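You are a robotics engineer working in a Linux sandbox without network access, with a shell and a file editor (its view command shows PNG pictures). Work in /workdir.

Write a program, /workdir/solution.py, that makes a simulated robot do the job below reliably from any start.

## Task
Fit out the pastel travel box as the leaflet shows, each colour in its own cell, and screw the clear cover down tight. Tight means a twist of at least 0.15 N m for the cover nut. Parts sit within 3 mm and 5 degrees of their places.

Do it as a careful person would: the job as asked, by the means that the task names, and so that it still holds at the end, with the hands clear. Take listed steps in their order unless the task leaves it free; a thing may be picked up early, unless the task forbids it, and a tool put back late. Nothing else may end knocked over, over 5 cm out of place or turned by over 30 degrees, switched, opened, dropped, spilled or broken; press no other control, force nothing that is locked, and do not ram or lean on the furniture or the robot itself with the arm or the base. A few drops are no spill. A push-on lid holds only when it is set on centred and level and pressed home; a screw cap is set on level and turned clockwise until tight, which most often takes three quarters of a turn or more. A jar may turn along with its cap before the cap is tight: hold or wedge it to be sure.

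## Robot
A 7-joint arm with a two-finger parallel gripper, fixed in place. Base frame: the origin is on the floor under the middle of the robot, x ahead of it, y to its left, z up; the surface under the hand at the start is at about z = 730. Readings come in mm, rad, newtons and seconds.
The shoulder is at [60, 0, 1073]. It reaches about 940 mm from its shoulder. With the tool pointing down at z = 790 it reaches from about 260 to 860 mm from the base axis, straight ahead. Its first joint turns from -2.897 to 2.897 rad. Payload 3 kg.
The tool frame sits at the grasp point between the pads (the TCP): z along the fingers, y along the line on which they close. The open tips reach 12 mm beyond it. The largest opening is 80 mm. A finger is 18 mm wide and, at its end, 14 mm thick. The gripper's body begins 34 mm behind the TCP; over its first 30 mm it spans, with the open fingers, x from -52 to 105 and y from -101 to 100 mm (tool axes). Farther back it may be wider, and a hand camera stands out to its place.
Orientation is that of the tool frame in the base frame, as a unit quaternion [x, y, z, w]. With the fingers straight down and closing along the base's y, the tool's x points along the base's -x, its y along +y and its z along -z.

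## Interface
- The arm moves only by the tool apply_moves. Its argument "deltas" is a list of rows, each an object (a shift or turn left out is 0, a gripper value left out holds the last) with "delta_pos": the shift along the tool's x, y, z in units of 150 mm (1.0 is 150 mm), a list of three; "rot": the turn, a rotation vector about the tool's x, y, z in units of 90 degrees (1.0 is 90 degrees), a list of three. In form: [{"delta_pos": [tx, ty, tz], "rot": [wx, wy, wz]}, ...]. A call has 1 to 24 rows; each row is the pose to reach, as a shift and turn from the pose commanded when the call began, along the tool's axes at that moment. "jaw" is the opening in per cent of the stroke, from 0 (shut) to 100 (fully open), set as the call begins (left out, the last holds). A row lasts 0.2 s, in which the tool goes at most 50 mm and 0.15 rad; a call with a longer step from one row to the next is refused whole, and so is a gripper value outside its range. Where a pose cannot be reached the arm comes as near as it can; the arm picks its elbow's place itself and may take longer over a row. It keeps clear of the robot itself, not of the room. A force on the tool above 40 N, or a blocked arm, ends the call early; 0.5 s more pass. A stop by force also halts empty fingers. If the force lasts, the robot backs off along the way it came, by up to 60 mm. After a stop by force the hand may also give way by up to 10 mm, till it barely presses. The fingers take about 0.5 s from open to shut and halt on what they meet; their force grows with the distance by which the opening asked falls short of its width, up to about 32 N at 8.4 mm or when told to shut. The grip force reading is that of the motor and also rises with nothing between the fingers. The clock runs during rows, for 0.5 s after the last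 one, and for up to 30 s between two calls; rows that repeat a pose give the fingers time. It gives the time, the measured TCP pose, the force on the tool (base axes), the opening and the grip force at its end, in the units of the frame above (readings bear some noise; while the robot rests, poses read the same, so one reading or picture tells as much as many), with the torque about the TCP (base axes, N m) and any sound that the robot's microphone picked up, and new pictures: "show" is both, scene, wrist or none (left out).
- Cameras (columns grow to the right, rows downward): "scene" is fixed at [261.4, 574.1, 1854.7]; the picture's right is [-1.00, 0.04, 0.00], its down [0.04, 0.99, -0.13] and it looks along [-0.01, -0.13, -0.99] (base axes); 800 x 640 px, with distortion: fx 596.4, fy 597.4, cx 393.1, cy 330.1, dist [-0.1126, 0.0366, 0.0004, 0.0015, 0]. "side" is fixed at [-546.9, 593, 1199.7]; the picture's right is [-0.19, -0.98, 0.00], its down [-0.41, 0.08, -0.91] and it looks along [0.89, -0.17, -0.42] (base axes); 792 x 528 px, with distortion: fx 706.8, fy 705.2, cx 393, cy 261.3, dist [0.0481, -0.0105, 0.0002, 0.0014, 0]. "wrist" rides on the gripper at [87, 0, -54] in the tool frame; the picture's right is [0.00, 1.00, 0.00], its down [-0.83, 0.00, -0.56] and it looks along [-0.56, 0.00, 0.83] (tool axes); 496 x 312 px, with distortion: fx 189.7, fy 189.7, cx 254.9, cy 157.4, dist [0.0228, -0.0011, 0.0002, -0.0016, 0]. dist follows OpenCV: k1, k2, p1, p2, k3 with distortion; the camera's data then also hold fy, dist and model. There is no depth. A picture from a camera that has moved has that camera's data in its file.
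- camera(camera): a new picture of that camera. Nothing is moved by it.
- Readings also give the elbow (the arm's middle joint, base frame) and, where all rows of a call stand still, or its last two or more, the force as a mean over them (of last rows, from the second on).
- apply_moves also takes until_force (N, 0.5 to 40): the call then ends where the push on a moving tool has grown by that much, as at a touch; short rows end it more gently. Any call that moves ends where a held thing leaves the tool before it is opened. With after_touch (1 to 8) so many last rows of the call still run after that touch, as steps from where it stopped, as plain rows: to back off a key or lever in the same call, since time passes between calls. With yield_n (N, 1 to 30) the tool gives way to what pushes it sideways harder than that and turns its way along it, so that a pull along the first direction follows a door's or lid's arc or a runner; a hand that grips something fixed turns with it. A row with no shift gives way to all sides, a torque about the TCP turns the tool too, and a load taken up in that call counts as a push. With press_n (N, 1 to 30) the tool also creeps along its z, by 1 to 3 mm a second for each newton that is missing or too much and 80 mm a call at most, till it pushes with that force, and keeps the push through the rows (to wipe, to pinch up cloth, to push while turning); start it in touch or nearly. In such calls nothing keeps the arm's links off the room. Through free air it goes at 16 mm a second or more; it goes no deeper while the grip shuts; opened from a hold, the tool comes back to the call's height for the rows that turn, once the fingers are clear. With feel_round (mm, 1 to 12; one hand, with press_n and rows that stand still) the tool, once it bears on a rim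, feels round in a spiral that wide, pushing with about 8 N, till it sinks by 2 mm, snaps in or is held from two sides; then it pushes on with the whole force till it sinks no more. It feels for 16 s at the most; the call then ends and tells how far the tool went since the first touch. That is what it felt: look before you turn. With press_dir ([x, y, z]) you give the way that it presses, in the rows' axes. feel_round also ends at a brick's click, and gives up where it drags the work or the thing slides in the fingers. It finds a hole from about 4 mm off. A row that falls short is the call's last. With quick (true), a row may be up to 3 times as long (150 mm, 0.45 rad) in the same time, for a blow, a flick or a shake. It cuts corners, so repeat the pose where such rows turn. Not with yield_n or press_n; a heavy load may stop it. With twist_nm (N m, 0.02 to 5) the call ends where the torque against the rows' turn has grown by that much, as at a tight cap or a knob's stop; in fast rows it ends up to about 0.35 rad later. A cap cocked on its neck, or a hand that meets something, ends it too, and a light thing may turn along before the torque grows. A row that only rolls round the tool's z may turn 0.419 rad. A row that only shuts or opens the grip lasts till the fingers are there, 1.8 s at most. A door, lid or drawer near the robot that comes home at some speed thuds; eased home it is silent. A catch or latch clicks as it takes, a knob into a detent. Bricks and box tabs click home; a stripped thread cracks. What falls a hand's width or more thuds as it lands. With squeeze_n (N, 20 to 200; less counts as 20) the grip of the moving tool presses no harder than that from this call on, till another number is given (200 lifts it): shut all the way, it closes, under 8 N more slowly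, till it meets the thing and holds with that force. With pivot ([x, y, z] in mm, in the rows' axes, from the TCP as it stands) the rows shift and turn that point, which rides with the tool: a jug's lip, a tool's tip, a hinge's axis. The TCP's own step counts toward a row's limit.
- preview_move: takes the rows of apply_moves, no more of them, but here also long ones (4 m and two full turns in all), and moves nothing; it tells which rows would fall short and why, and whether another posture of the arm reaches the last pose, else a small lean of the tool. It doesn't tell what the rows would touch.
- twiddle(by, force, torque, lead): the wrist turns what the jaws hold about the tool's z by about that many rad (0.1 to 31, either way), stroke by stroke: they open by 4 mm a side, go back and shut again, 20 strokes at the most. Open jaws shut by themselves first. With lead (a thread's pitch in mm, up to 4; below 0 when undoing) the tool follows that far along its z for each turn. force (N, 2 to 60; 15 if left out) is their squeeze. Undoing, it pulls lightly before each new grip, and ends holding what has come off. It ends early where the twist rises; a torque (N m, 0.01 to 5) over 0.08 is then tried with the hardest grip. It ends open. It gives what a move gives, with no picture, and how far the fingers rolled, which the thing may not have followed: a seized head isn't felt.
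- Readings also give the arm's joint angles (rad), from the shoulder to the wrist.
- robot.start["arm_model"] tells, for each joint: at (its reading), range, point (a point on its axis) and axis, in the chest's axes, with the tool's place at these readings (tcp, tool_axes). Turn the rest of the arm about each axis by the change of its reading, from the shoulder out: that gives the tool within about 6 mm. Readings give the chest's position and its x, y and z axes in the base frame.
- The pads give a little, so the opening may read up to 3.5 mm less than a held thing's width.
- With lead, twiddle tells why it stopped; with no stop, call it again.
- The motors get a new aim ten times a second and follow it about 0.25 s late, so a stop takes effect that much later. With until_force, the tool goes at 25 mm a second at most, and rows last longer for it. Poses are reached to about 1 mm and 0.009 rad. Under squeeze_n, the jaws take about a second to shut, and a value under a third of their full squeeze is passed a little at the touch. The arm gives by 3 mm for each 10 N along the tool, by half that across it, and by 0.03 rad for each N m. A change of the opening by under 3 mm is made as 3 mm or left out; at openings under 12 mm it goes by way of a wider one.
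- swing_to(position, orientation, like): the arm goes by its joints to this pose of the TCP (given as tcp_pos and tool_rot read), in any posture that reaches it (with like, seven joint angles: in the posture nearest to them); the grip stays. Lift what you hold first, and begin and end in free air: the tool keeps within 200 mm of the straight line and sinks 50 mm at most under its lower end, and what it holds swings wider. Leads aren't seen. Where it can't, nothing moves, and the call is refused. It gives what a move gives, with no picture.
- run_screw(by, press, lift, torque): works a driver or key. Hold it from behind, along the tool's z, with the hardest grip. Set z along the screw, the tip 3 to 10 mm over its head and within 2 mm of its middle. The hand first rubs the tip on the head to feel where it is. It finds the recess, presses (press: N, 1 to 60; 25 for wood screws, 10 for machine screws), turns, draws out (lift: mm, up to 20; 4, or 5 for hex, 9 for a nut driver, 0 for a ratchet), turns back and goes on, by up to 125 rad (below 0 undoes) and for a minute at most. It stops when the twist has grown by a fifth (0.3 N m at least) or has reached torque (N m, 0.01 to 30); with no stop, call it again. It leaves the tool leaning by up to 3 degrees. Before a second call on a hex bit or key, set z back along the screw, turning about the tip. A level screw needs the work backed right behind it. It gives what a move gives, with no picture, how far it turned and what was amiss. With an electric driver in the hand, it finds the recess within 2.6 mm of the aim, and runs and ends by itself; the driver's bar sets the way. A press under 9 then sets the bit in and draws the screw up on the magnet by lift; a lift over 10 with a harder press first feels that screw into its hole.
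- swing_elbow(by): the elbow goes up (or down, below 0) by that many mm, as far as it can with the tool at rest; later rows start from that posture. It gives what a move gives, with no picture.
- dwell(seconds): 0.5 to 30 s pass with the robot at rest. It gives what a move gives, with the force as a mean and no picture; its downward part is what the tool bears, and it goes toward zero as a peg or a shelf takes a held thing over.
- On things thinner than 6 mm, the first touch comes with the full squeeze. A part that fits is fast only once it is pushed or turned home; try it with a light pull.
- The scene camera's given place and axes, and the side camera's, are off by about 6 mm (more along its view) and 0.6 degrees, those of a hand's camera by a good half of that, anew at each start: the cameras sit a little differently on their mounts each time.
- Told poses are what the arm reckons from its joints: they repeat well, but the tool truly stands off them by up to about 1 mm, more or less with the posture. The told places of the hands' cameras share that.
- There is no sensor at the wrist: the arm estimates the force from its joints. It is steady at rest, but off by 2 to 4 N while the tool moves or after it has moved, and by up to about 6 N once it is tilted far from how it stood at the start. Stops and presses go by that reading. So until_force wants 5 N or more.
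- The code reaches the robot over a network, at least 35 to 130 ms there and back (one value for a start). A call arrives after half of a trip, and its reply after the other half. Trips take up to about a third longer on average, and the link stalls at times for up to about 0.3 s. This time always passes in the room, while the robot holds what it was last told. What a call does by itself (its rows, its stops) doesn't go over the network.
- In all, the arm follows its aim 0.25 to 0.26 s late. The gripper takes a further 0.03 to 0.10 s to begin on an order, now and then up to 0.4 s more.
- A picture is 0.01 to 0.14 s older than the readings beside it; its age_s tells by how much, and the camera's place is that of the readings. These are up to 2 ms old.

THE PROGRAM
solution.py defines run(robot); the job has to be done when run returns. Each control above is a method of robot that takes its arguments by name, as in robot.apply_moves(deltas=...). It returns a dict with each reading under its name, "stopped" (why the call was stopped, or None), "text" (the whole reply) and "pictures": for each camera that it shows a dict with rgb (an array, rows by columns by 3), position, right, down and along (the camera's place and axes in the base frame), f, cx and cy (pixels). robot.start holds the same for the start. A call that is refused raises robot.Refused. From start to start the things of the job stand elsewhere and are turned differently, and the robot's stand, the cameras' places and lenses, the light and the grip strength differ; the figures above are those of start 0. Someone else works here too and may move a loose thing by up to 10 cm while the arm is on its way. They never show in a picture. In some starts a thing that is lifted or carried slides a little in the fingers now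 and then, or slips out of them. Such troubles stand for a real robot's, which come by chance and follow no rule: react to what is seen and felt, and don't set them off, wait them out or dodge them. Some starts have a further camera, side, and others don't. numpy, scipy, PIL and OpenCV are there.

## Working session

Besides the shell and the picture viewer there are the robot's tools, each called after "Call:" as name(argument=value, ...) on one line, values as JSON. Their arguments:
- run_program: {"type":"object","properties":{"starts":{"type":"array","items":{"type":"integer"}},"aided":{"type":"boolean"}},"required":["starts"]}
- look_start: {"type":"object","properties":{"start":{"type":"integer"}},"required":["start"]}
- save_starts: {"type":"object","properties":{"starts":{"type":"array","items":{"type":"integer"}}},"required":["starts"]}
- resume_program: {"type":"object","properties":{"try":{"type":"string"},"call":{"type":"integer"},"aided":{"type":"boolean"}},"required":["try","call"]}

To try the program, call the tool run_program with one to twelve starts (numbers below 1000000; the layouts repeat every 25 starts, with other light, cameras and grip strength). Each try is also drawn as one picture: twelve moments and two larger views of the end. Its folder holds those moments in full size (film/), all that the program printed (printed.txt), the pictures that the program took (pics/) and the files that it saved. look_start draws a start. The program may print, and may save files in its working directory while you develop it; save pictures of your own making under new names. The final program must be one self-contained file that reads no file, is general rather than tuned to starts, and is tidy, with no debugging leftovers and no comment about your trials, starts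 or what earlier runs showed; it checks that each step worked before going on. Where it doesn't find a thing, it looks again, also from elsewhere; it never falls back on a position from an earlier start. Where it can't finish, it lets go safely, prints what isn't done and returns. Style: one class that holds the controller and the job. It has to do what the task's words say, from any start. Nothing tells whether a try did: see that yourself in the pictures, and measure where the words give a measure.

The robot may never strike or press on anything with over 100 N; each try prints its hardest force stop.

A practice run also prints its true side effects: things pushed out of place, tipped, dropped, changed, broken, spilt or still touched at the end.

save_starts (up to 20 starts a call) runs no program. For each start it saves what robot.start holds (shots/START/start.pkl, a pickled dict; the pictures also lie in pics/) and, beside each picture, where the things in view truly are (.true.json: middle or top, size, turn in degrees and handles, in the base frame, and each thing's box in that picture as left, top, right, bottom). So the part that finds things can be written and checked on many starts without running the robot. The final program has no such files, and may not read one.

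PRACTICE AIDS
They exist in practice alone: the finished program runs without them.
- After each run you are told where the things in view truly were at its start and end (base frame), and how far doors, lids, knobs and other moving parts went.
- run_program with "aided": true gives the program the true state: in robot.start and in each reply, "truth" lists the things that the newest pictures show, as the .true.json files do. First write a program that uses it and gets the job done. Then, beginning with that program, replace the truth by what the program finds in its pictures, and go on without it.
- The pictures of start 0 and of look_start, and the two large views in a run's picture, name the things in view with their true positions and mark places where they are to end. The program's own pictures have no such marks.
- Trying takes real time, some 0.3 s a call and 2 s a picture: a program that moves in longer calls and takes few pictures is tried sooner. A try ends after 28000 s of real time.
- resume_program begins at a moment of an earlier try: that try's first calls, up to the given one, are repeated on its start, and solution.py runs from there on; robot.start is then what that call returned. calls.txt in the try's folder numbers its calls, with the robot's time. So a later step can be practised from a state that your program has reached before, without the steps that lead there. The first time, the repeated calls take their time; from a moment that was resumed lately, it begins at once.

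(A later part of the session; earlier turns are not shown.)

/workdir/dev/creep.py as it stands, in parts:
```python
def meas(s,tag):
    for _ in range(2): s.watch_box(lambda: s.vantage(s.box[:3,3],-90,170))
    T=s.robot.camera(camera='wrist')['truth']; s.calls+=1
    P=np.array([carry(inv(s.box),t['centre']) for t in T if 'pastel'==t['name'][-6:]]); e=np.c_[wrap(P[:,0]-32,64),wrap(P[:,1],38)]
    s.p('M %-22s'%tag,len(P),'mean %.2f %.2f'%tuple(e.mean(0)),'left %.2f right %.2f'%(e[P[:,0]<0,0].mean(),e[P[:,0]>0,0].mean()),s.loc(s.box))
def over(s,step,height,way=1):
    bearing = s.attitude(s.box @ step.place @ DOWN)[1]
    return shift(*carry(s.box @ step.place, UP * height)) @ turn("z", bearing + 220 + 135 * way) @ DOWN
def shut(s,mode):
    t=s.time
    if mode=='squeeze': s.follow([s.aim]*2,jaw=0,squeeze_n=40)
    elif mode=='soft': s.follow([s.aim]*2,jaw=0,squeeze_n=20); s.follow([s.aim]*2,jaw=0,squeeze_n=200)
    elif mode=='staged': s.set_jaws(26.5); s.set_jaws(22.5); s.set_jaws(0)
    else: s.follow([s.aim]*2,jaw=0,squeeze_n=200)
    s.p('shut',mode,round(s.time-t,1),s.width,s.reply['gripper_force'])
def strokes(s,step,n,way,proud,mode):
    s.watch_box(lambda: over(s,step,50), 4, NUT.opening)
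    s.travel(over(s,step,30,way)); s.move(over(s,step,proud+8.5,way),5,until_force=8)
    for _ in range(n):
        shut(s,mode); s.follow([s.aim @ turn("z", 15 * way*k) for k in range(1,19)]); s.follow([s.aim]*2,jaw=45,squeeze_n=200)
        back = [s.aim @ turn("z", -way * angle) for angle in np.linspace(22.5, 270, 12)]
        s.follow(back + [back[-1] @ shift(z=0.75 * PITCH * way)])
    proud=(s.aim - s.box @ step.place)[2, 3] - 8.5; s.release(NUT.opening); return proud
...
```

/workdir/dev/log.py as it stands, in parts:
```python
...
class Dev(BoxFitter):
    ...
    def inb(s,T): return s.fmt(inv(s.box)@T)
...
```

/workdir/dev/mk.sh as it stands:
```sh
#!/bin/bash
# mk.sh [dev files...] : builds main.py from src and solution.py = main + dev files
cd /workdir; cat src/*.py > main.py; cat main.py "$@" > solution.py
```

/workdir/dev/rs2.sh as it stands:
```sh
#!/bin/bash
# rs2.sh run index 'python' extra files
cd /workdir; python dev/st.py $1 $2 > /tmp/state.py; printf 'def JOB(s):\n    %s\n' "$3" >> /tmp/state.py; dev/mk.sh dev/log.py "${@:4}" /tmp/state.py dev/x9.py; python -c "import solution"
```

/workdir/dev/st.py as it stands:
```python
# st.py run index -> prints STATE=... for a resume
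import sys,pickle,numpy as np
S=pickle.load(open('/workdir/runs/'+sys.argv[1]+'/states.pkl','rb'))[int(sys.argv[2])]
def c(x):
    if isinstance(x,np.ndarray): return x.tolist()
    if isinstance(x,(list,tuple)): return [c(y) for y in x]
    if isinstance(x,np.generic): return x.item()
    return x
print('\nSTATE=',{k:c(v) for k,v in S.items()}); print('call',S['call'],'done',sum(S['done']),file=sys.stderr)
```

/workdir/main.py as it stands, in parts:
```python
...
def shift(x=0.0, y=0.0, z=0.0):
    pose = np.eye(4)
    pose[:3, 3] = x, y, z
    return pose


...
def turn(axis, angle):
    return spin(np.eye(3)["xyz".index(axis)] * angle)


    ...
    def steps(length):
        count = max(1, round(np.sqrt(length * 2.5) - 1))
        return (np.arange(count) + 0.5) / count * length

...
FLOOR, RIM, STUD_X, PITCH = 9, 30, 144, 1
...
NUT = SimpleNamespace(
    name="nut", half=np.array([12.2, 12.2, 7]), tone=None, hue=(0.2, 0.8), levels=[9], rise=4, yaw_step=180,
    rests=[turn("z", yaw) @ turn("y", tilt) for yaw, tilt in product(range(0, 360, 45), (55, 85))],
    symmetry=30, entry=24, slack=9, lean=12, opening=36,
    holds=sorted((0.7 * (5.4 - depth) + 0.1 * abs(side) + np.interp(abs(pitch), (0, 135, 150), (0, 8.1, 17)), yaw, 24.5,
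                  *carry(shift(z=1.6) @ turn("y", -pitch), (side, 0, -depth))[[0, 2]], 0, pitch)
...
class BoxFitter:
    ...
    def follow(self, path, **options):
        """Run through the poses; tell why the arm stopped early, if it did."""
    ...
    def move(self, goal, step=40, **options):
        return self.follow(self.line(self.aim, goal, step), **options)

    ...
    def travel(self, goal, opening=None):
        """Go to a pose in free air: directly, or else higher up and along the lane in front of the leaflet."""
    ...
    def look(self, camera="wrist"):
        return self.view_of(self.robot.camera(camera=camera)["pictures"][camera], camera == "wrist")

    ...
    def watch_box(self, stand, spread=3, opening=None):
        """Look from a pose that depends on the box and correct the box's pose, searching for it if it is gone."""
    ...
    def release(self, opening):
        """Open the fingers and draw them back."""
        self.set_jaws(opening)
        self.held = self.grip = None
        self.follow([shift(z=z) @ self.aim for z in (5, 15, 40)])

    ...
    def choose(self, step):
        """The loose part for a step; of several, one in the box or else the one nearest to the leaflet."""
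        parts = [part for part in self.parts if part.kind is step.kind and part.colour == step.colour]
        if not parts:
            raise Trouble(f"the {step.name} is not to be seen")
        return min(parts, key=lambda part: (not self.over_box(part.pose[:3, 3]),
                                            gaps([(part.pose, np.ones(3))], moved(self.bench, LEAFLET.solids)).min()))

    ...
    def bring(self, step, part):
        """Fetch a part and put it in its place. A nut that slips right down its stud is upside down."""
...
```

```bash
cd /workdir && cat src/f_parts.py
```

```text
    # ---- the loose parts ----

    def plan(self, views, level, xs, ys):
        """Fuse views on a level above the mat into plans of oriented edges, warm colour, pale wood and brightness."""
        x, y = np.meshgrid(xs, ys)
        points = carry(self.bench, np.dstack([x, y, 0 * x + level]))
        sums, total = np.zeros((5,) + x.shape, np.float32), 1e-3
        for view in views:
            image, valid = self.plan_view(view, self.bench @ shift(z=level), xs, ys,
                                          moved(self.bench, LEAFLET.solids[:1]))
            weight = cv2.erode(np.uint8(valid), np.ones((3, 3))) * unit(points - self.eye(view)[:3, 3])[..., 2] ** 4
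            logs = np.log(image / self.white + 15, dtype=np.float32)
            light = logs.mean(2, keepdims=True)
            tones = np.dstack([light, 2 * (logs - light)]) / 8
            square = ((cv2.Sobel(tones, -1, 1, 0) + 1j * cv2.Sobel(tones, -1, 0, 1)) ** 2).sum(2)
            edge = square / (abs(square) + 0.06 * np.sqrt(abs(square)) + 1e-9)
            warm = np.clip((logs @ WARM - 0.12) / 0.25, 0, 1)
            pale = np.clip((logs @ (0, 1, -1) - abs(logs @ (1, -1, 0) - 0.07) - 0.04) / 0.08, 0, 1)
            sums += weight * np.array([edge.real, edge.imag, warm, pale, light[..., 0]])
            total = total + weight
        return sums / total

    @staticmethod
    def likeness(kind, plans, yaw, in_box):
        """How much the plans look like a part turned by yaw, at every place."""
        cosines, sines, warm, pale, light = plans
        if kind is PASTEL:
            end, side = kind.half[[0, 2]] - (1, 0.5)
            edge = cosines * np.cos(np.radians(2 * yaw), dtype="f") + sines * np.sin(np.radians(2 * yaw), dtype="f")
            sides = np.array([-taps(edge, yaw, np.linspace(6 - end, end - 6, 7), [y]).mean(0) for y in (-side, side)]
                             + [taps(edge, yaw, [x], (-4, 0, 4)).mean(0) for x in (-end, end)])
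            clutter = taps(abs(edge), yaw, np.linspace(9 - end, end - 9, 6), [0]).mean(0)
            return (sides.mean(0) + sides.min(0)) / 2 - 0.3 * clutter
        if kind in DIVIDERS:
            end, wood = kind.half[0], pale if in_box else warm
            line = taps(wood, yaw, np.arange(6 - end, end - 4, 8), [0])
            flanks = [taps(wood, yaw, np.arange(6 - end, end - 4, 16), [y]).mean(0) for y in (-16, 16)]
            beyond = taps(wood, yaw, (-end - 10, -end - 5, end + 5, end + 10), [0]).mean(0)
            return (line.min(0) + line.mean(0)) / 2 - 0.7 * np.maximum(*flanks) - 0.3 * beyond
        disc = cv2.blur(warm, (7, 7))
        disc = disc - (taps(disc, 0, (-17, 17), (-17, 17)).mean(0) + taps(disc, 45, (-17, 17), (-17, 17)).mean(0)) / 2
        if kind is NUT:
            return disc
        ring = np.minimum(*(taps(light, angle, (-3.5, 3.5), (-3.5, 3.5)).min(0) for angle in (0, 45))) - light
        return np.clip(taps(maximum_filter(ring, 5), yaw, (-STUD_X, STUD_X), [0]).min(0) * 5, 0, 1) * disc

    def candidates(self, views, kinds, xs, ys, ground=0):
        """Rough poses of parts, the likeliest first: beside the box or, with a ground, that high up in it."""
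        x, y = np.meshgrid(xs, ys)
        over_box = self.over_box(carry(self.bench, np.dstack([x, y, 0 * x])), 35 * (ground > 0))
        found = {kind.name: [] for kind in kinds}
        for level in {level for kind in kinds for level in kind.levels}:
            plans = self.plan(views, ground + level, xs, ys)
            plans[:3] *= ~over_box | (ground > 0)
            for kind in (kind for kind in kinds if level in kind.levels):
                best, yaws = np.zeros(x.shape), np.zeros(x.shape)
                for yaw in np.arange(0, 180, kind.yaw_step):
                    score = self.likeness(kind, plans, yaw, ground > 0)
                    yaws[score > best] = yaw
                    best = np.maximum(best, score)
                peaks = (best == maximum_filter(best, 11)) & (best > 0.12) & (over_box == (ground > 0))
                found[kind.name] += [(s, self.bench @ shift(u, v, ground + level - kind.rise) @ turn("z", yaw))
                                     for s, u, v, yaw in zip(best[peaks], x[peaks], y[peaks], yaws[peaks])]
        return {name: sorted(poses, key=lambda c: -c[0]) for name, poses in found.items()}

    def find_span(self, view, frame, half, play, breadth):
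        """The best pair of edges along a frame's x with no edge between them: its score and its middle."""
        offsets = np.arange(-4 * (half + play + 2), 4 * (half + play + 2) + 1) / 4
        image = self.plan_view(view, frame @ shift(z=8), offsets, np.arange(-breadth, breadth + 0.1, 0.5))[0]
        logs = np.log(image + 15).mean(0)
        slopes = norm(np.gradient(2 * logs - logs.mean(1, keepdims=True), 0.25, axis=0), axis=1)
        edge = slopes / (slopes + 1)
        return max((edge[[i - h, i + h]].mean() + edge[[i - h, i + h]].min() - 2 * edge[i - h + 10:i + h - 9].max(), offsets[i])
                   for i in np.flatnonzero(abs(offsets) <= play) for h in range(int(4 * half) - 4, int(4 * half) + 3))

    def spot_in_cell(self, place, view):
        """The best match near a place for a pastel's top: its score and the pastel's pose."""
        length, width, _ = PASTEL.half
        sides, y, yaw = max((*self.find_span(view, place @ turn("z", yaw + 90), width, 8, 18), yaw) for yaw in range(-18, 19))
        pose = place @ turn("z", yaw) @ shift(y=y)
        ends, x = self.find_span(view, pose, length, 6, 6)
        return min(sides, ends), pose @ shift(x)

    def over_box(self, points, margin=0):
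        return (abs(carry(inv(self.box), points)[..., :2]) - margin < (164, 72)).all(-1)

    def facing_views(self, views, pose, count=4):
        """The views that show a place best."""
        def merit(view):
            way = pose[:3, 3] - self.eye(view)[:3, 3]
            return self.sight(view, carry(pose, CORNERS * 12))[1].mean() * -way[2] / norm(way) ** 2

        return [view for view in sorted(views, key=merit, reverse=True)[:count] if merit(view) > 0]

    def examine(self, kind, pose, views, solids):
        """Fit a part at a rough pose: level on the ground or, where that is doubtful, as else it may lie."""
        outside = abs(carry(inv(self.bench), pose[:3, 3])[0]) - MAT_X
        upright = shift(*pose[:3, 3]) @ turn("z", azimuth(pose[:3, 0]))
        quarters = [uprighting(pose) if kind in DIVIDERS or pose[2, 2] < -0.98 else np.eye(4)]
        if kind is NUT and len(views) > 1:
            quarters = [np.eye(4), DOWN]
        fits = [(pose, 0)]
        for quarter in [] if self.over_box(pose[:3, 3]) else quarters:
            axes, level = abs(quarter[:3, :3]), upright @ inv(quarter)
            level[2, 3] = self.bench[2, 3] - MAT_STEP * (outside > 0) + axes[:, 2] @ kind.half
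            spread = np.r_[axes @ (3, 3, 0.7), axes @ (0.3, 0.3, min(4, 200 / kind.half[0]) * (kind is not NUT))]
            fits.append(self.fit(kind, level, views, spread, solids))
        on_edge = abs(outside) < kind.half[0]
        if likeliest(fits)[1] < 0.5 or on_edge:
            handicap, freedom = 0.02 if on_edge else 0.08, min(6, 400 / kind.half[0])
            ground = self.bench[2, 3] - MAT_STEP * (outside > -kind.half[0])
            for guess in [pose] + [upright @ rest for rest in kind.rests]:
                other, agreement = self.fit(kind, guess, views, (3, 3, 4, 6, freedom, freedom), solids)
                if carry(other, kind.edges[:, 0])[:, 2].min() > ground - 3:
                    fits.append((other, agreement - handicap))
        best, quality = likeliest(fits)
        if kind is NUT and abs(best[2, 2]) < 0.98:
            best = best @ turn("z", azimuth(best[2]))
        return best @ uprighting(best) if kind is PASTEL else best, quality

    def trace_cover(self, views):
        """Search the views from where the cover left the fingers for how it leans on the box: a score and its pose."""
        pose = shift(z=self.bench[2, 3] + RIM + 12 - self.dropped[2, 3]) @ self.dropped
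        views, best = self.facing_views(views, pose, 6), (pose, 0)
        for pivot in self.random.choice((-STUD_X, 0, STUD_X), 60):
            jump = self.random.normal(size=6) * ((0, 0, 0, 4, 5, 2) if pivot else (6, 6, 8, 4, 5, 2))
            guess = best[0] @ shift(pivot) @ nudge(jump) @ shift(-pivot)
            best = likeliest([best, self.fit(COVER, guess, views, (5, 5, 5, 4, 2, 2), starts=60)])
        return best[::-1]

    def detect(self, kind, guesses, views, place):
        """Add to the known parts those of a kind that the views bear out, at lists of rough poses or at its place."""
        def examine(pose):
            return self.examine(kind, pose, self.facing_views(views, pose), taken)

        wanted = [step.colour for step in self.steps if step.kind is kind and not step.done]
        taken, found = self.scenery(), []
        occupied = [solid for solid in taken if solid[1] is not COVER.half] + moved(self.bench, HOLDERS) * (kind is NUT)
        fits = [] if place is None else [(*examine(place @ shift(z=3)), 0.3, True)]
        for candidates in guesses:
            tried = []
            for score, pose in candidates:
                fresh = all(norm((pose - other)[:2, 3]) > 12 for other in tried) and len(tried) < len(wanted) + 5
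                if fresh and gaps([(pose, np.array([2, 2, 1]))], occupied).min() > 0:
                    tried.append(pose)
                    fits.append((*examine(pose), score, False))
        for pose, quality, _, fitted in sorted(fits, key=lambda f: -f[1] - 0.3 * f[2]):
            free = fitted or gaps(moved(pose, kind.solids), taken).min() > -3
            if quality > 0.33 and free and self.has_hue(kind, pose, views):
                found.append(SimpleNamespace(kind=kind, pose=pose, quality=quality, colour=None))
                taken = taken + moved(pose, kind.solids)
        self.parts += self.name_colours(found, wanted, views) if kind is PASTEL else found[:len(wanted)]

    def name_colours(self, pastels, colours, views):
        """Match pastels with colours one to one, leaving out those that look like none."""
        misfits = np.array([[self.misfit(shade, colour) for colour in colours]
                            for shade in (self.shade(PASTEL, part.pose, views) for part in pastels)]).reshape(-1, len(colours))
        costs = np.minimum(misfits, 0.5) - 0.6 * np.array([part.quality for part in pastels])[:, None]
        for row, column in zip(*linear_sum_assignment(costs)):
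            pastels[row].colour = colours[column] if misfits[row, column] < 0.5 else None
        return [part for part in pastels if part.colour]

    @staticmethod
    def misfit(shade, colour):
        return norm((shade - SHADES[colour]) * (1, 0.7, 0.6))

    def look_at(self, spots, height):
        """Views of points from given headings, each from a little elsewhere than before."""
        views = []
        for point, yaw in spots:
            try:
                self.travel(self.vantage(point + self.random.uniform(-15, 15, 3), yaw, height))
                views.append(self.look())
            except Trouble:
                continue
        return views

    def survey(self, step=None):
        """Look over the whole bench and find the loose parts anew; look for a step's part in the box too."""
        spots = ([(x, 110, -90) for x in (0, 250, 430)] + [(x, -110, -90) for x in (430, 250, 0, -250, -480)]
                 + [(x, 110, -90) for x in (-250, -480)] + [(x, 0, 0) for x in range(-540, 441, 140)])
        views = self.look_at([(carry(self.bench, (x, y, 10)), yaw) for x, y, yaw in spots], 230)
        self.bench, _ = self.fit(MAT, self.bench, views, (2, 1, 0, 0, 0, 0.3), self.fixtures(), 20)
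        kinds = [kind for kind in KINDS if any(other.kind is kind and not other.done for other in self.steps)]
        candidates = self.candidates(views, kinds, np.arange(-660, 500, CELL), np.arange(-206, 290, CELL))
        guesses = {kind.name: [candidates[kind.name]] for kind in kinds}
        if step:
            close = self.look_at([(carry(self.box, (x, y, RIM)), yaw)
                                  for y, yaw in ((50, -90), (-50, 0)) for x in (-110, 0, 110)], 160)
            xs, ys = (np.arange(-230, 231, CELL) + middle for middle in (inv(self.bench) @ self.box)[:2, 3])
            guesses[step.kind.name] += [self.candidates(close, [step.kind], xs, ys, ground)[step.kind.name]
                                        for ground in (FLOOR, 20, RIM)]
            views += close
            if step.kind is COVER and self.dropped is not None:
                guesses[COVER.name].append([self.trace_cover(views)])
        self.parts = []
        for kind in kinds:
            self.detect(kind, guesses[kind.name], views, self.box @ step.place if step and step.kind is kind else None)

    def shade(self, kind, pose, views):
        """Two measures of a part's hue, and its brightness against the ground round it."""
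        shades, top = [], kind.half[2] * (kind not in DIVIDERS)
        for view in self.facing_views(views, pose):
            face = np.median(self.colours([view], pose @ shift(z=top), kind.half[:2] * 0.6), 0)
            ground = np.median(self.colours([view], pose @ shift(z=-top), (70, 70)), 0)
            red, green, blue = np.log(face / self.white + 10)
            shades.append([red - green, green - blue, np.log((face.max() + 10) / (ground.max() + 10))])
        return np.median(shades or [np.zeros(3)], 0)

    def has_hue(self, kind, pose, views):
        """Whether a divider or a nut has the colour of its material."""
        if not hasattr(kind, "hue"):
            return True
        hue = self.shade(kind, pose, views)[:2]
        return norm(hue) > 0.4 * norm(kind.hue) and abs(azimuth(hue) - azimuth(kind.hue)) < 15
```

```bash
cd /workdir && cat src/g_hands.py
```

```text
    # ---- taking and setting down ----

    def seat(self, kind, grip, place):
        """The tool pose that puts a part at its place with that grip, if the hand has room there."""
        obstacles = self.fixtures()
        poses = [self.box @ place @ turn("z", yaw) @ inv(grip) for yaw in range(0, 360, kind.symmetry)]
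        for pose in sorted(poses, key=lambda p: abs(self.attitude(p)[2] - self.attitude(self.aim)[2])):
            if kind is PASTEL:
                pose = shift(z=RIM + 1.8 - self.tip_height(pose, kind.opening)) @ pose
            if (angle_between(pose[:3, 2], -UP) < kind.lean and self.reaches(pose)
                    and self.room([pose], kind.opening, obstacles) > 0.5):
                return pose
        return None

    def plan_grasp(self, part, place, dearest=np.inf, obstacles=None):
        """The best way to take a part: with room for the hand, and if possible fit for its place."""
        kind, obstacles = part.kind, obstacles or self.obstacles(part)
        obstacles = [solid for solid, gap in zip(obstacles, gaps([(part.pose, kind.half)], obstacles)[0]) if gap < 130]
        quarter = uprighting(part.pose) if kind in DIVIDERS else np.eye(4)
        height, best = abs(quarter[:3, 2]) @ kind.half, None
        flat = height < kind.half[2]
        for cost, yaw, width, offset, level, roll, pitch in kind.flat_holds if flat else kind.holds:
            if cost >= dearest:
                break
            level += 9 * abs(np.sin(np.radians(pitch))) * flat
            side = quarter @ turn("z", yaw)
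            pinch = shift(offset, 0, level) @ DOWN @ turn("y", pitch) @ shift(z=-TIP)
            tool = part.pose @ side @ shift(z=-height) @ turn("x", roll) @ shift(z=height) @ pinch
            if tool[2, 2] > -0.6:
                continue
            cost += abs(self.attitude(tool)[2] - 200) / 1000 + angle_between(tool[:3, 2], -UP) / 100 + 2 * self.strain(tool)
            cost += 2 * sum(norm((tool - failed)[:3] * (30, 30, 30, 1)) < 9 for failed in self.failed_grasps)
            opening = width + max(10, 4 + 4 * height * abs(np.sin(np.radians(roll))))
            if cost >= dearest or not self.reaches(tool) or (gap := self.room([tool], opening, obstacles)) < 0.3:
                continue
            gap = min(gap, self.room([tool @ shift(z=-z) for z in (15, 45)], opening, obstacles))
            cost += 1.5 * max(0, 3 - gap)
            if gap >= 0.3 and cost < dearest:
                grip = inv(side @ pinch)
                square = not flat and width < 30 and not (roll and kind is PASTEL)
                direct = square and self.seat(kind, grip, place) is not None
                cost += 4 * (not direct)
                if cost < dearest:
                    dearest, best = cost, SimpleNamespace(cost=cost, tool=tool, grip=grip, width=width,
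                                                          opening=opening, direct=direct, gap=gap)
        return best

    def view_part(self, part, yaw):
        self.travel(self.vantage(part.pose[:3, 3], yaw, 130 + part.kind.half[0] / 3), opening=40)
        return self.look()

    def locate(self, part, views):
        """Correct a part's pose from close views."""
        pose, quality = self.examine(part.kind, part.pose, views, self.scenery(part))
        if quality < 0.28 or part.colour and self.misfit(self.shade(PASTEL, pose, views), part.colour) > 0.6:
            raise Trouble(f"the {part.kind.name} is not where it was")
        part.pose, part.quality = pose, quality

    def take(self, part, place):
        """Pick a part up; tell whether this grip will do for its place."""
        def plan():
            found = self.plan_grasp(part, place)
            if found is None:
                raise Trouble(f"the hand cannot get at the {part.kind.name}")
            return found

        grasp = plan()
        heading = azimuth((inv(self.bench) @ grasp.tool)[:3, 0])
        aside = 50 * (part.kind in DIVIDERS) * (1 if self.attitude(grasp.tool)[2] < 200 else -1)
        views = [self.view_part(part, heading + aside)]
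        self.locate(part, views)
        for _ in range(3):
            grasp = plan()
            self.travel(grasp.tool @ shift(z=-45), grasp.opening)
            before = part.pose
            views.append(self.look())
            self.locate(part, views)
            if is_small(inv(before) @ part.pose, 2, 3):
                break
        if not is_small(inv(before) @ part.pose, 5, 12):
            raise Trouble(f"it is not clear how the {part.kind.name} lies")
        goal = part.pose @ inv(before) @ grasp.tool
        self.failed_grasps.append(goal)
        self.move(goal @ shift(z=-22))
        if self.move(goal, 5, until_force=8) and norm((goal - self.tool)[:3, 3]) > 2.5:
            raise Trouble(f"the fingers met something on their way to the {part.kind.name}")
        missed = (inv(self.tool) @ goal)[:3, 3]
        self.set_jaws(0)
        if not grasp.width - 3.5 < self.width < grasp.width + 2.5 or self.width < 1.5:
            raise Trouble(f"the fingers did not close on the {part.kind.name}")
        self.held, self.grip = part, shift(missed[0], 0, missed[2]) @ grasp.grip
        if self.follow([goal @ shift(z=-z) for z in (3, 8, 16, 30, 45)], jaw=0) or self.width < 1.5:
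            raise Trouble(f"the {part.kind.name} did not come up")
        self.failed_grasps.pop()
        return grasp.direct

    def measure_grip(self, view, spread):
        """Correct where the held part sits in the fingers; give how far its corners have shifted."""
        kind = self.held.kind
        edges = kind.edges @ self.grip[:3, :3].T
        edges[:, 0] += self.grip[:3, 3]
        model = SimpleNamespace(**{**vars(kind), "edges": edges, "core": moved(self.grip, getattr(kind, "core", []))})
        pose, firm = self.fit(model, self.tool, [view], (0.7, 0.4, 0.7, 0.3, 0.5, 0.3), starts=20)
        slid, quality = self.fit(model, self.tool, [view], spread)
        if quality > firm + 0.12:
            pose = slid
        elif firm < 0.25:
            return 0
        grip = inv(self.tool) @ pose @ self.grip
        change = norm(carry(grip, CORNERS * kind.half) - carry(self.grip, CORNERS * kind.half), axis=1).max()
        self.grip = grip
        return change

    def release(self, opening):
        """Open the fingers and draw them back."""
        self.set_jaws(opening)
        self.held = self.grip = None
        self.follow([shift(z=z) @ self.aim for z in (5, 15, 40)])

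    def tool_for(self, pose):
        """The tool pose that has the held part at a pose on the mat, or as near as the finger tips allow."""
        tool = pose @ inv(self.grip)
        return shift(z=max(0, 1.2 - self.tip_height(tool, self.width + 9))) @ tool

    def set_down(self, pose):
        """Put the held part down at a pose on the bench."""
        part, goal = self.held, self.tool_for(pose)
        self.travel(shift(z=40) @ goal)
        stopped = (self.move(shift(z=5) @ goal, 4, until_force=5)
                   or self.move(self.tool_for(shift(z=-2) @ pose), 1.5, until_force=5))
        if stopped and self.tool[2, 3] > goal[2, 3] + 12:
            raise Trouble(f"something is in the way of the {part.kind.name}")
        part.pose = pose
        self.release(self.width + 9)

    def park(self, shunned=None):
        """Set the held part down on a free and handy spot of the mat, or else where it was taken from.

        It is kept away from a shunned pose. Where setting it level would lean the hand too far,
        the part is left to tip the rest of the way.
        """
        kind, now = self.held.kind, self.tool @ self.grip
        scenery, obstacles = self.scenery() + moved(self.bench, HOLDERS), self.obstacles()
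        level = turn("z", azimuth(now[:3, 0])) @ inv(uprighting(now) if kind in DIVIDERS else np.eye(4))
        lean = swing((level @ inv(self.grip))[:3, 2], -UP)
        spots = [carry(self.bench, (x, y, 0)) for x, y in product(range(-380, 381, 20), range(-170, 61, 20))]
        spots = sorted((spot for spot in spots if shunned is None or norm(spot - shunned[:3, 3]) > 200),
                       key=lambda spot: norm(spot - self.bench[:3, 3]) + norm(spot - now[:3, 3]) / 2)
        for room, limit in product((30, 18, 6), (44, 28)):
            rest = spin(unit(lean) * max(0, norm(lean) - limit)) @ level
            rest = shift(z=abs(rest[2, :3]) @ kind.half) @ rest
            for spot, yaw in product(spots, outward(180, 30)):
                pose = shift(*spot) @ turn("z", yaw) @ rest
                if (self.lies_within(kind, pose, 15 - MAT_X, MAT_X - 15) and not self.strain(pose @ inv(self.grip))
                        and gaps(moved(pose, kind.solids), scenery).min() > room
                        and self.reaches(tool := self.tool_for(pose)) and self.room([tool], self.width + 9, obstacles) > 0.3):
                    return self.set_down(pose)
        return self.set_down(self.held.pose)

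    def fingertip(self, path, obstacles, yaws, lean=40):
        """The pose, relative to a frame, that rests the shut fingers on it and can follow it along a path; or None."""
        for pitch, yaw in product(outward(lean, 10), yaws):
            pose = turn("z", yaw) @ DOWN @ turn("y", pitch) @ shift(9 * np.sign(pitch), 0, -TIP)
            tools = [frame @ pose for frame in path]
            if all(map(self.reaches, tools)) and self.room(tools + [shift(z=28) @ tools[0]], 0, obstacles) > 1:
                return pose
        return None

    def push(self, start, way, opening=0, force=7):
        """Lower the fingers at a tool pose and push with them along a way; give how far they got."""
        self.travel(shift(z=35) @ start, opening)
        if self.move(start, 4, until_force=6) and self.tool[2, 3] > start[2, 3] + 3:
            raise Trouble("the fingers met something on their way down")
        self.move(shift(*way) @ start, 4, until_force=force)
        distance = (self.tool - start)[:3, 3] @ unit(way)
        self.move(shift(*unit(way) * -5) @ self.aim, 3)
        self.rise(35)
        return distance

    def drag(self, start, *stops):
        """Press lightly on a part with the shut fingers at one tool pose, and take it along through others."""
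        self.travel(shift(z=28) @ start, opening=0)
        self.move(shift(z=10) @ start)
        self.move(shift(z=-4) @ start, 2, until_force=5)
        sunk = shift(z=self.tool[2, 3] - start[2, 3] - 2.5)
        path = [row for a, b in zip((start, *stops), stops) for row in self.line(a, b, 1 + norm((b - a)[:3, 3]) / 50)]
        self.follow([sunk @ row for row in [start] * 2 + path + [stops[-1]] * 2], until_force=22)
        self.rise(28)

    def has_lane(self, solids, way, obstacles):
        """Whether solids can slide along a way without running into anything."""
        allowed = np.minimum(1, gaps(solids, obstacles).min(0) - 1)
        return all((gaps(moved(shift(*way * t), solids), obstacles).min(0) > allowed).all() for t in np.linspace(0, 1, 12))

    def lanes(self, part, place):
        """The ways by which a part can slide, if on its edge only lengthwise, to where the hand can take it."""
        kind, obstacles, on_edge = part.kind, self.obstacles(part), stands_on_edge(part)
        for distance, angle in product((30, 60, 100, 140, 180), range(0, 360, 180 if on_edge else 45)):
            way = turn("z", azimuth(part.pose[:3, 0]) + angle)[:3, 0] * distance
            target = SimpleNamespace(kind=kind, pose=shift(*way) @ part.pose)
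            if (self.lies_within(kind, target.pose) and self.has_lane(moved(part.pose, kind.solids), way, obstacles)
                    and self.plan_grasp(target, place, 3 if on_edge else 8, obstacles)):
                yield way, angle % 90 == 0

    def shove(self, part, place):
        """Push a part from behind, or draw it under the finger tips, into the open; tell whether there was a way."""
        def along(frame, way):
            return [shift(*way * t) @ frame for t in np.linspace(0, 1, 8)]

        kind, obstacles = part.kind, self.obstacles(part)
        corners = carry(part.pose, CORNERS * kind.half)
        for way, square in self.lanes(part, place):
            ahead, heading = unit(way), turn("z", azimuth(way))
            rear = corners[np.argsort(corners @ ahead)[:4]]
            for height in (2, 8) * square:
                behind = shift(*(rear.mean(0) - 24 * ahead)[:2], rear[:, 2].min() + height) @ heading
                touch = self.fingertip(along(behind, way + 15 * ahead), obstacles, (0, 180, 90, 270))
                run_up = 0 if touch is None else self.room([behind @ touch], 0, moved(part.pose, kind.solids))
                if run_up > 3 and behind[2, 3] < rear[:, 2].max() - 1:
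                    pushed = self.push(behind @ touch, way + ahead * run_up) - run_up
                    part.pose = shift(*ahead * max(pushed, 0)) @ part.pose
                    return True
            top = shift(*(part.pose[:3, 3] + UP * kind.half.min() - 3 * ahead)) @ turn("z", azimuth(part.pose[:3, 0]))
            touch = self.fingertip(along(top, way), obstacles, (90, 270, 60, 120, 240, 300))
            if touch is not None and not stands_on_edge(part):
                self.drag(top @ touch, shift(*way) @ top @ touch)
                part.pose = shift(*way) @ part.pose
                return True
        return False

    def draw_out(self, part, place):
        """Draw a flat divider from behind the box along its wall, till one end sticks out; tell whether there was a way."""
        kind, obstacles, seen = part.kind, self.obstacles(part), inv(self.box) @ part.pose
        (x, y, z), yaw = seen[:3, 3], azimuth(seen[:3, 0])
        if not (lies_flat(part) and y > 70 and abs(x) < 200):
            return False
        top = self.box @ shift(x, y, z + 2) @ turn("z", wrap(yaw, 180)) @ shift(y=4)
        lying = shift(0, -4, -2) @ turn("z", yaw - wrap(yaw, 180)) @ inv(uprighting(seen))
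        for out, side in product((210, 240, 275), (1, -1) if x > 0 else (-1, 1)):
            first, last = (self.box @ shift(along, 80.2, 5) for along in (x, side * (out - kind.half[0])))
            target, touch = last @ lying, self.fingertip([top, first, last], self.scenery(part), (90, 270))
            if (touch is not None and self.has_lane(moved(first @ lying, kind.solids), (last - first)[:3, 3], obstacles)
                    and self.plan_grasp(SimpleNamespace(kind=kind, pose=target), place, 10, obstacles)):
                self.drag(top @ touch, first @ touch, last @ touch)
                part.pose = target
                return True
        return False

    def shift_box(self, part, place):
        """Push the box a little way off a part beside it, from the inside; tell whether that was of use."""
        box, solids = self.box, moved(self.box, self.contents())
        side = -np.sign(carry(inv(box), part.pose[:3, 3])[1])
        start, ahead = box @ shift(0, 41 * side, FLOOR + 5) @ turn("z", -90) @ DOWN @ shift(z=-TIP), box[:3, 1] * side
        others = [solid for solid in self.obstacles(part) if not any(np.allclose(solid[0], own) for own, _ in solids)]
        if not (self.reaches(start) and self.room([start], 60, solids) > 2
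                and gaps(moved(part.pose, part.kind.solids), solids).min() < 50):
            return False
        for way in (12 * ahead, 22 * ahead):
            if norm((box - self.bench)[:3, 3] + way) < 32 and self.has_lane(solids, way, others):
                grasp = self.plan_grasp(part, place, 10, others + moved(shift(*way), solids))
                if grasp and (grasp.direct and grasp.gap > 2 or lies_flat(part)):
                    self.box = shift(*ahead * (self.push(start, way + 5 * ahead, 60, 15) - 5)) @ box
                    self.regain_box()
                    return True
        return False

    def make_way(self, part, place):
        """See to it that the hand can get at a part, by pushing it or the box or by moving small neighbours aside."""
        def distance(other):
            return gaps([(other.pose, other.kind.half)], [(part.pose, part.kind.half)]).min()

        for _ in range(5):
            grasp = self.plan_grasp(part, place)
            if grasp and (grasp.gap > 2 or lies_flat(part)):
                return
            self.locate(part, [self.view_part(part, yaw) for yaw in (-90, -30)])
            if (self.draw_out(part, place) or self.shift_box(part, place)
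                    or not (grasp and grasp.direct) and self.shove(part, place)):
                continue
            neighbours = [other for other in sorted(self.loose_parts(part), key=distance)
                          if other.kind in SMALL and distance(other) < 130 and self.plan_grasp(other, place)]
            if grasp or not neighbours:
                return
            self.take(neighbours[0], place)
            self.park(part.pose)

    def lies_within(self, kind, pose, left=-640, right=460):
        x, y, _ = carry(inv(self.bench) @ pose, CORNERS * kind.half).T
        return -195 < y.min() and y.max() < 280 and left < x.min() and x.max() < right

    def choose_edge(self, brink, path):
        """The stretch of the mat's side edges that is best for standing up the held divider.

        It gives that stretch's frame, the fingers' pose along their path, and the loose parts that lie there.
        """
        span, sites = self.held.kind.half[0], []
        fixed = self.fixtures() + moved(self.bench, MAT.solids + HOLDERS)
        for lean, side, y in product((0, 10), (-1, 1), np.arange(span - 190, 280 - span, 10)):
            edge = self.bench @ shift(side * MAT_X, y, -MAT_STEP) @ turn("z", 90 - 90 * side)
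            tool = self.tool_for(edge @ brink)
            touch = self.fingertip([edge @ frame for frame in path], fixed, (0, 180), lean)
            if touch is None or not self.reaches(tool) or self.room([tool], self.width + 9, fixed) < 0.3:
                continue
            yard = [block((-30, 60), (-span - 12, span + 12), (0, 40), edge)]
            near = [(gaps(yard, moved(part.pose, part.kind.solids)).min(), part) for part in self.loose_parts()]
            bother = sum(1 if part.kind in SMALL else 10 for gap, part in near if gap < 0)
            bother += sum(gap < 12 for gap, _ in near) / 10 + lean / 20 + abs(y + 60) / 500
            sites.append((bother, edge, touch, [part for gap, part in near if gap < 0]))
        if not sites:
            raise Trouble("the mat's edge is out of reach")
        return min(sites, key=lambda site: site[0])[1:]

    def stand_up(self, place):
        """Lay a divider that is held flat half over the mat's edge, tip it down, and push it upright against that edge.

        If there is no room for that, put it aside and clear the edge first.
        """
        part, down = self.held, np.sign((self.tool @ self.grip)[2, 1])
        brink = shift(-0.5, 0, MAT_STEP + 2) @ turn("z", -90 * down) @ turn("x", 90 * down)
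        over, tipped, beside = path = shift(14, 0, 13), shift(17.5, 0, 7), shift(33, 0, 1.6)
        edge, touch, in_the_way = self.choose_edge(brink, path)
        if in_the_way:
            self.park(edge)
            for other in in_the_way:
                self.make_way(other, place)
                self.take(other, place)
                self.park(edge)
            return
        self.travel(self.vantage(carry(edge, (55, 0, 0)), -90, 150))
        view = self.look()
        edge = self.fit(MAT, self.bench, [view], (2, 0, 0, 0, 0, 0), self.scenery())[0] @ inv(self.bench) @ edge
        self.measure_grip(view, (3, 0.3, 1, 0.3, 2, 0.3))
        self.set_down(edge @ brink)
        self.travel(shift(z=25) @ edge @ over @ touch, opening=0)
        for frame in (over, tipped):
            self.move(edge @ frame @ touch, 1.5, until_force=6)
        self.rise(30)
        self.push(edge @ beside @ touch, -33 * edge[:3, 0])
        part.pose = edge @ shift(2.5, 0, 8) @ turn("z", 90)
```

```bash
cd /workdir && ls runs | tail -8; grep -n "wrench" runs/072_start216/dbg.txt | cut -c1-110; cat dev/x9.py; grep -n "M \|shut" runs/076*/dbg.txt | head -40 | cut -c1-150
```

```text
072_start221
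072_start222
072_start223
072_start224
073_start216
074_start216
075_start218
076_start218
363: 675 1069.7    wrench False [143.6 0.0 55.4 | 71.9 p-0.2 r0.1 v] 23.3 23.3 23.3 23.3 23.3 23.3 23.3 23.3 2
364: 696 1091.7    wrench False [144.2 0.5 54.9 | 72.3 p0.1 r0.2 v] 23.3 23.3 23.3 23.2 23.2 23.2 23.2 23.2 23
365: 717 1113.7    wrench False [144.1 0.0 53.9 | 71.8 p0.0 r0.1 v] 23.2 23.2 23.2 23.2 23.2 23.2 23.2 23.2 23
366: 738 1136.4    wrench False [144.0 0.4 53.6 | 72.0 p0.2 r0.1 v] 23.2 23.2 23.2 23.2 23.2 23.2 23.2 23.2 23
367: 759 1159.4    wrench False [143.9 -0.2 51.7 | 71.9 p0.1 r0.2 v] 23.2 23.2 23.2 23.2 23.2 23.2 23.2 23.2 2
369: 786 1187.4    wrench False [144.3 -0.5 51.3 | 72.1 p0.2 r-0.3 v] 23.2 23.2 23.2 23.2 23.2 23.2 23.2 23.2 
370: 807 1210.3    wrench False [143.9 0.2 50.6 | 72.1 p0.2 r0.1 v] 23.2 23.2 23.2 23.2 23.2 23.2 23.2 23.2 23
371: 828 1233.2    wrench False [144.0 0.3 49.9 | 72.4 p0.2 r-0.0 v] 23.2 23.2 23.2 23.2 23.2 23.2 23.2 23.2 2
372: 832 1236.9    wrench True [143.8 -0.1 48.9 | 72.2 p0.2 r-0.1 v] 23.2 23.2 23.3 24.3 j7 -2.9 -2.2 F [0.4 0
388: 882 1304.3    wrench False [-144.1 -0.3 55.2 | 102.7 p0.1 r0.0 v] 24.7 24.7 24.7 24.7 24.7 24.7 24.7 24.7
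389: 903 1326.4    wrench False [-143.3 -0.4 54.2 | 103.2 p0.2 r0.0 v] 24.7 24.7 24.7 24.7 24.7 24.7 24.7 24.7
390: 924 1348.6    wrench False [-144.0 0.1 53.7 | 103.0 p0.2 r-0.1 v] 24.7 24.7 24.7 24.7 24.7 24.7 24.7 24.7
391: 945 1371.3    wrench False [-143.8 0.1 52.8 | 103.0 p-0.2 r-0.0 v] 24.7 24.7 24.7 24.7 24.7 24.7 24.7 24.
392: 966 1394.2    wrench False [-143.7 -0.3 51.9 | 103.0 p-0.0 r0.2 v] 24.6 24.6 24.6 24.6 24.6 24.6 24.6 24.
394: 993 1422.4    wrench False [-144.8 -0.1 51.1 | 102.7 p0.0 r0.0 v] 24.6 24.6 24.6 24.6 24.6 24.6 24.6 24.6
395:1014 1445.5    wrench False [-144.6 0.2 50.1 | 102.4 p-0.2 r0.1 v] 24.6 24.6 24.6 24.6 24.6 24.6 24.6 24.6
396:1035 1467.5    wrench False [-143.5 -0.2 48.8 | 102.7 p-0.3 r0.2 v] 24.5 24.5 24.5 24.5 24.5 24.5 24.5 24.
397:1042 1473.6    wrench True [-144.0 -0.5 48.7 | 103.0 p0.1 r0.1 v] 24.4 24.4 24.9 24.3 23.3 24.3 24.9 j7 -2

def run(robot):
    s=Dev(robot); s.restore(STATE)
    try: JOB(s)
    except Exception: s.p(traceback.format_exc()[-200:].replace('\n',' ')); print('failed')
    finally: s.save()
3:   5  657.7  M start                  10 mean -1.62 -0.57 left -1.86 right -1.27 [-0.2 -0.3 0.0 | -0.1 p0.0 r0.0]
15:  27  681.7  M nut on                 10 mean -1.63 -0.31 left -1.79 right -1.38 [-0.2 -0.6 0.0 | -0.1 p0.0 r0.0]
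17:  32  690.9  shut normal 1.2 23.2 37.3
20:  42  707.9  M first                  10 mean -1.59 -0.19 left -1.71 right -1.42 [1.1 -0.8 0.0 | -0.2 p0.0 r0.0]
22:  47  717.5  shut normal 1.6 23.2 37.5
23:  51  728.8  shut normal 1.2 23.2 36.8
24:  55  738.5  shut normal 1.2 23.2 37.1
25:  59  748.2  shut normal 1.2 23.2 37.0
26:  63  758.0  shut normal 1.2 23.2 36.8
29:  73  775.2  M normal 1 1.0           10 mean -2.22 -0.48 left -2.58 right -1.67 [2.3 -1.1 0.0 | -0.4 p0.0 r0.0]
31:  79  792.6  shut normal 1.2 23.2 36.4
32:  83  802.3  shut normal 1.2 23.2 37.1
33:  87  812.0  shut normal 1.2 23.2 37.2
34:  91  821.8  shut normal 1.2 23.2 37.3
35:  95  831.5  shut normal 1.2 23.2 36.7
38: 105  847.8  M normal -1 4.8          10 mean -1.93 -0.53 left -2.31 right -1.35 [3.0 -0.4 0.0 | -0.2 p0.0 r0.0]
40: 110  857.0  shut squeeze 1.2 23.2 37.5
41: 114  868.2  shut squeeze 1.1 23.2 37.2
42: 118  879.7  shut squeeze 1.4 23.2 37.2
43: 122  889.4  shut squeeze 1.2 23.2 36.7
44: 126  900.7  shut squeeze 1.1 23.2 37.1
47: 136  918.0  M squeeze 1 1.0          10 mean -2.76 -0.34 left -3.06 right -2.30 [4.0 -0.5 0.0 | -0.3 p0.0 r0.0]
49: 143  936.5  shut squeeze 1.2 23.2 36.4
50: 147  946.2  shut squeeze 1.2 23.2 36.4
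51: 151  955.9  shut squeeze 1.2 23.2 36.9
52: 155  965.8  shut squeeze 1.2 23.2 36.3
53: 159  975.5  shut squeeze 1.1 23.2 36.8
56: 169  991.9  M squeeze -1 4.8         10 mean -3.00 -0.14 left -3.43 right -2.34 [4.5 -0.6 0.0 | -0.3 p0.0 r0.0]
58: 175 1002.5  shut soft 2.5 23.2 35.7
59: 180 1015.6  shut soft 3.0 23.2 36.6
60: 185 1026.7  shut soft 2.6 23.2 35.9
61: 190 1037.8  shut soft 2.6 23.2 35.8
62: 195 1050.2  shut soft 2.5 23.2 35.9
65: 205 1067.3  M soft 1 1.0             10 mean -3.37 -0.08 left -3.82 right -2.70 [5.5 -1.0 0.0 | -0.5 p0.0 r0.0]
67: 213 1087.2  shut soft 2.5 23.2 36.0
68: 218 1098.3  shut soft 2.5 23.2 35.8
69: 223 1109.6  shut soft 2.5 23.2 36.3
70: 228 1120.8  shut soft 2.6 23.2 36.1
71: 233 1132.0  shut soft 2.6 23.2 36.2
74: 243 1148.2  M soft -1 4.8            10 mean -3.31 -0.10 left -3.59 right -2.88 [6.0 -0.7 0.0 | -0.5 p0.0 r0.0]
```

```bash
cd /workdir && cat >> dev/creep.py <<'EOF'
def pic(s,tag):
    s.tag=tag; s.look()
def strokes2(s,step,n,way,proud,mode,cont):
    s.watch_box(lambda: over(s,step,50), 4, NUT.opening)
    s.travel(over(s,step,30,way)); s.move(over(s,step,proud+8.5,way),5,until_force=8)
    for _ in range(n):
        pic(s,'A '+mode+' %d %d'%(way,cont)); shut(s,mode); pic(s,'B')
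        rows=[s.aim @ turn("z", 15 * way*k) for k in range(1,19)]
        if cont: s.follow(rows)
        else:
            for r in rows: s.follow([r]); s.p('   at',s.inb(s.tool),s.width,s.force)
        s.follow([s.aim]*2,jaw=45,squeeze_n=200)
        back = [s.aim @ turn("z", -way * angle) for angle in np.linspace(22.5, 270, 12)]
        s.follow(back + [back[-1] @ shift(z=0.75 * PITCH * way)])
    pic(s,'A end')
    proud=(s.aim - s.box @ step.place)[2, 3] - 8.5; s.release(NUT.opening); return proud
def creep2(s):
    s.aim=s.tool.copy(); meas(s,'start'); st=s.steps[18]
    s.bring(st,s.choose(st)); meas(s,'nut on'); p=5.5
    for mode,cont in (('normal',0),('staged',0),('normal',1)):
        p=strokes2(s,st,5,1,p,mode,cont); meas(s,'%s %d %.1f'%(mode,cont,p))
        if not cont: p=strokes(s,st,5,-1,p,'staged'); meas(s,'undone')
EOF
dev/rs2.sh 072_start218 18 'creep2(s)' dev/creep.py
```

```text
call 479 done 18
```

Call:
resume_program(try="072_start218", call=479, aided=true)

```text
start 218: the program ran to its end; ended at 1164 s after 418 calls; force stops 0; side effects: none; picture: runs/077_start218/film.png
truly, at the start (base frame, mm): pastel travel box middle [543.0, -72.0, 764.0], turned -90.0 degrees; short divider middle [642.0, 208.0, 747.0], turned 0.0 degrees; short divider middle [671.0, -23.0, 747.0], turned -90.0 degrees; short divider middle [672.0, -175.0, 747.0], turned -90.0 degrees; long divider middle [398.0, -73.0, 747.0], turned -90.0 degrees; long divider middle [434.0, -73.0, 747.0], turned -90.0 degrees; jumbo pastel middle [531.0, 221.0, 748.0], turned -90.0 degrees; jumbo pastel middle [505.0, 300.0, 748.0], turned 37.0 degrees; jumbo pastel middle [367.0, 147.0, 748.0], turned -90.0 degrees; jumbo pastel middle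 [399.0, 287.0, 748.0], turned 147.0 degrees; jumbo pastel middle [575.0, 297.0, 748.0], turned 101.0 degrees; jumbo pastel middle [653.0, 371.0, 739.0], turned -172.0 degrees; jumbo pastel middle [389.0, 465.0, 739.0], turned -91.0 degrees; jumbo pastel middle [591.0, 139.0, 748.0], turned -94.0 degrees; jumbo pastel middle [565.0, 422.0, 739.0], turned 87.0 degrees; jumbo pastel middle [653.0, 279.0, 748.0], turned -159.0 degrees
truly, at the end (base frame, mm): pastel travel box middle [544.0, -79.0, 764.0], turned -90.0 degrees; short divider middle [553.0, -143.0, 755.0], turned 0.0 degrees; short divider middle [553.0, -14.0, 755.0], turned 1.0 degrees; short divider middle [553.0, -78.0, 755.0], turned 0.0 degrees; long divider middle [534.0, -78.0, 755.0], turned -90.0 degrees; long divider middle [572.0, -78.0, 755.0], turned -90.0 degrees; jumbo pastel middle [591.0, 18.0, 756.0], turned -90.0 degrees; jumbo pastel middle [591.0, -45.0, 756.0], turned -90.0 degrees; jumbo pastel middle [591.0, -110.0, 756.0], turned -90.0 degrees; jumbo pastel middle [591.0, -175.0, 756.0], turned 90.0 degrees; jumbo pastel middle [553.0, 19.0, 756.0], turned 91.0 degrees; jumbo pastel middle [554.0, -44.0, 756.0], turned 90.0 degrees; jumbo pastel middle [553.0, -110.0, 756.0], turned -90.0 degrees; jumbo pastel middle [553.0, -176.0, 756.0], turned -89.0 degrees; jumbo pastel middle [515.0, 20.0, 756.0], turned 90.0 degrees; jumbo pastel middle [515.0, -47.0, 756.0], turned 91.0 degrees
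```

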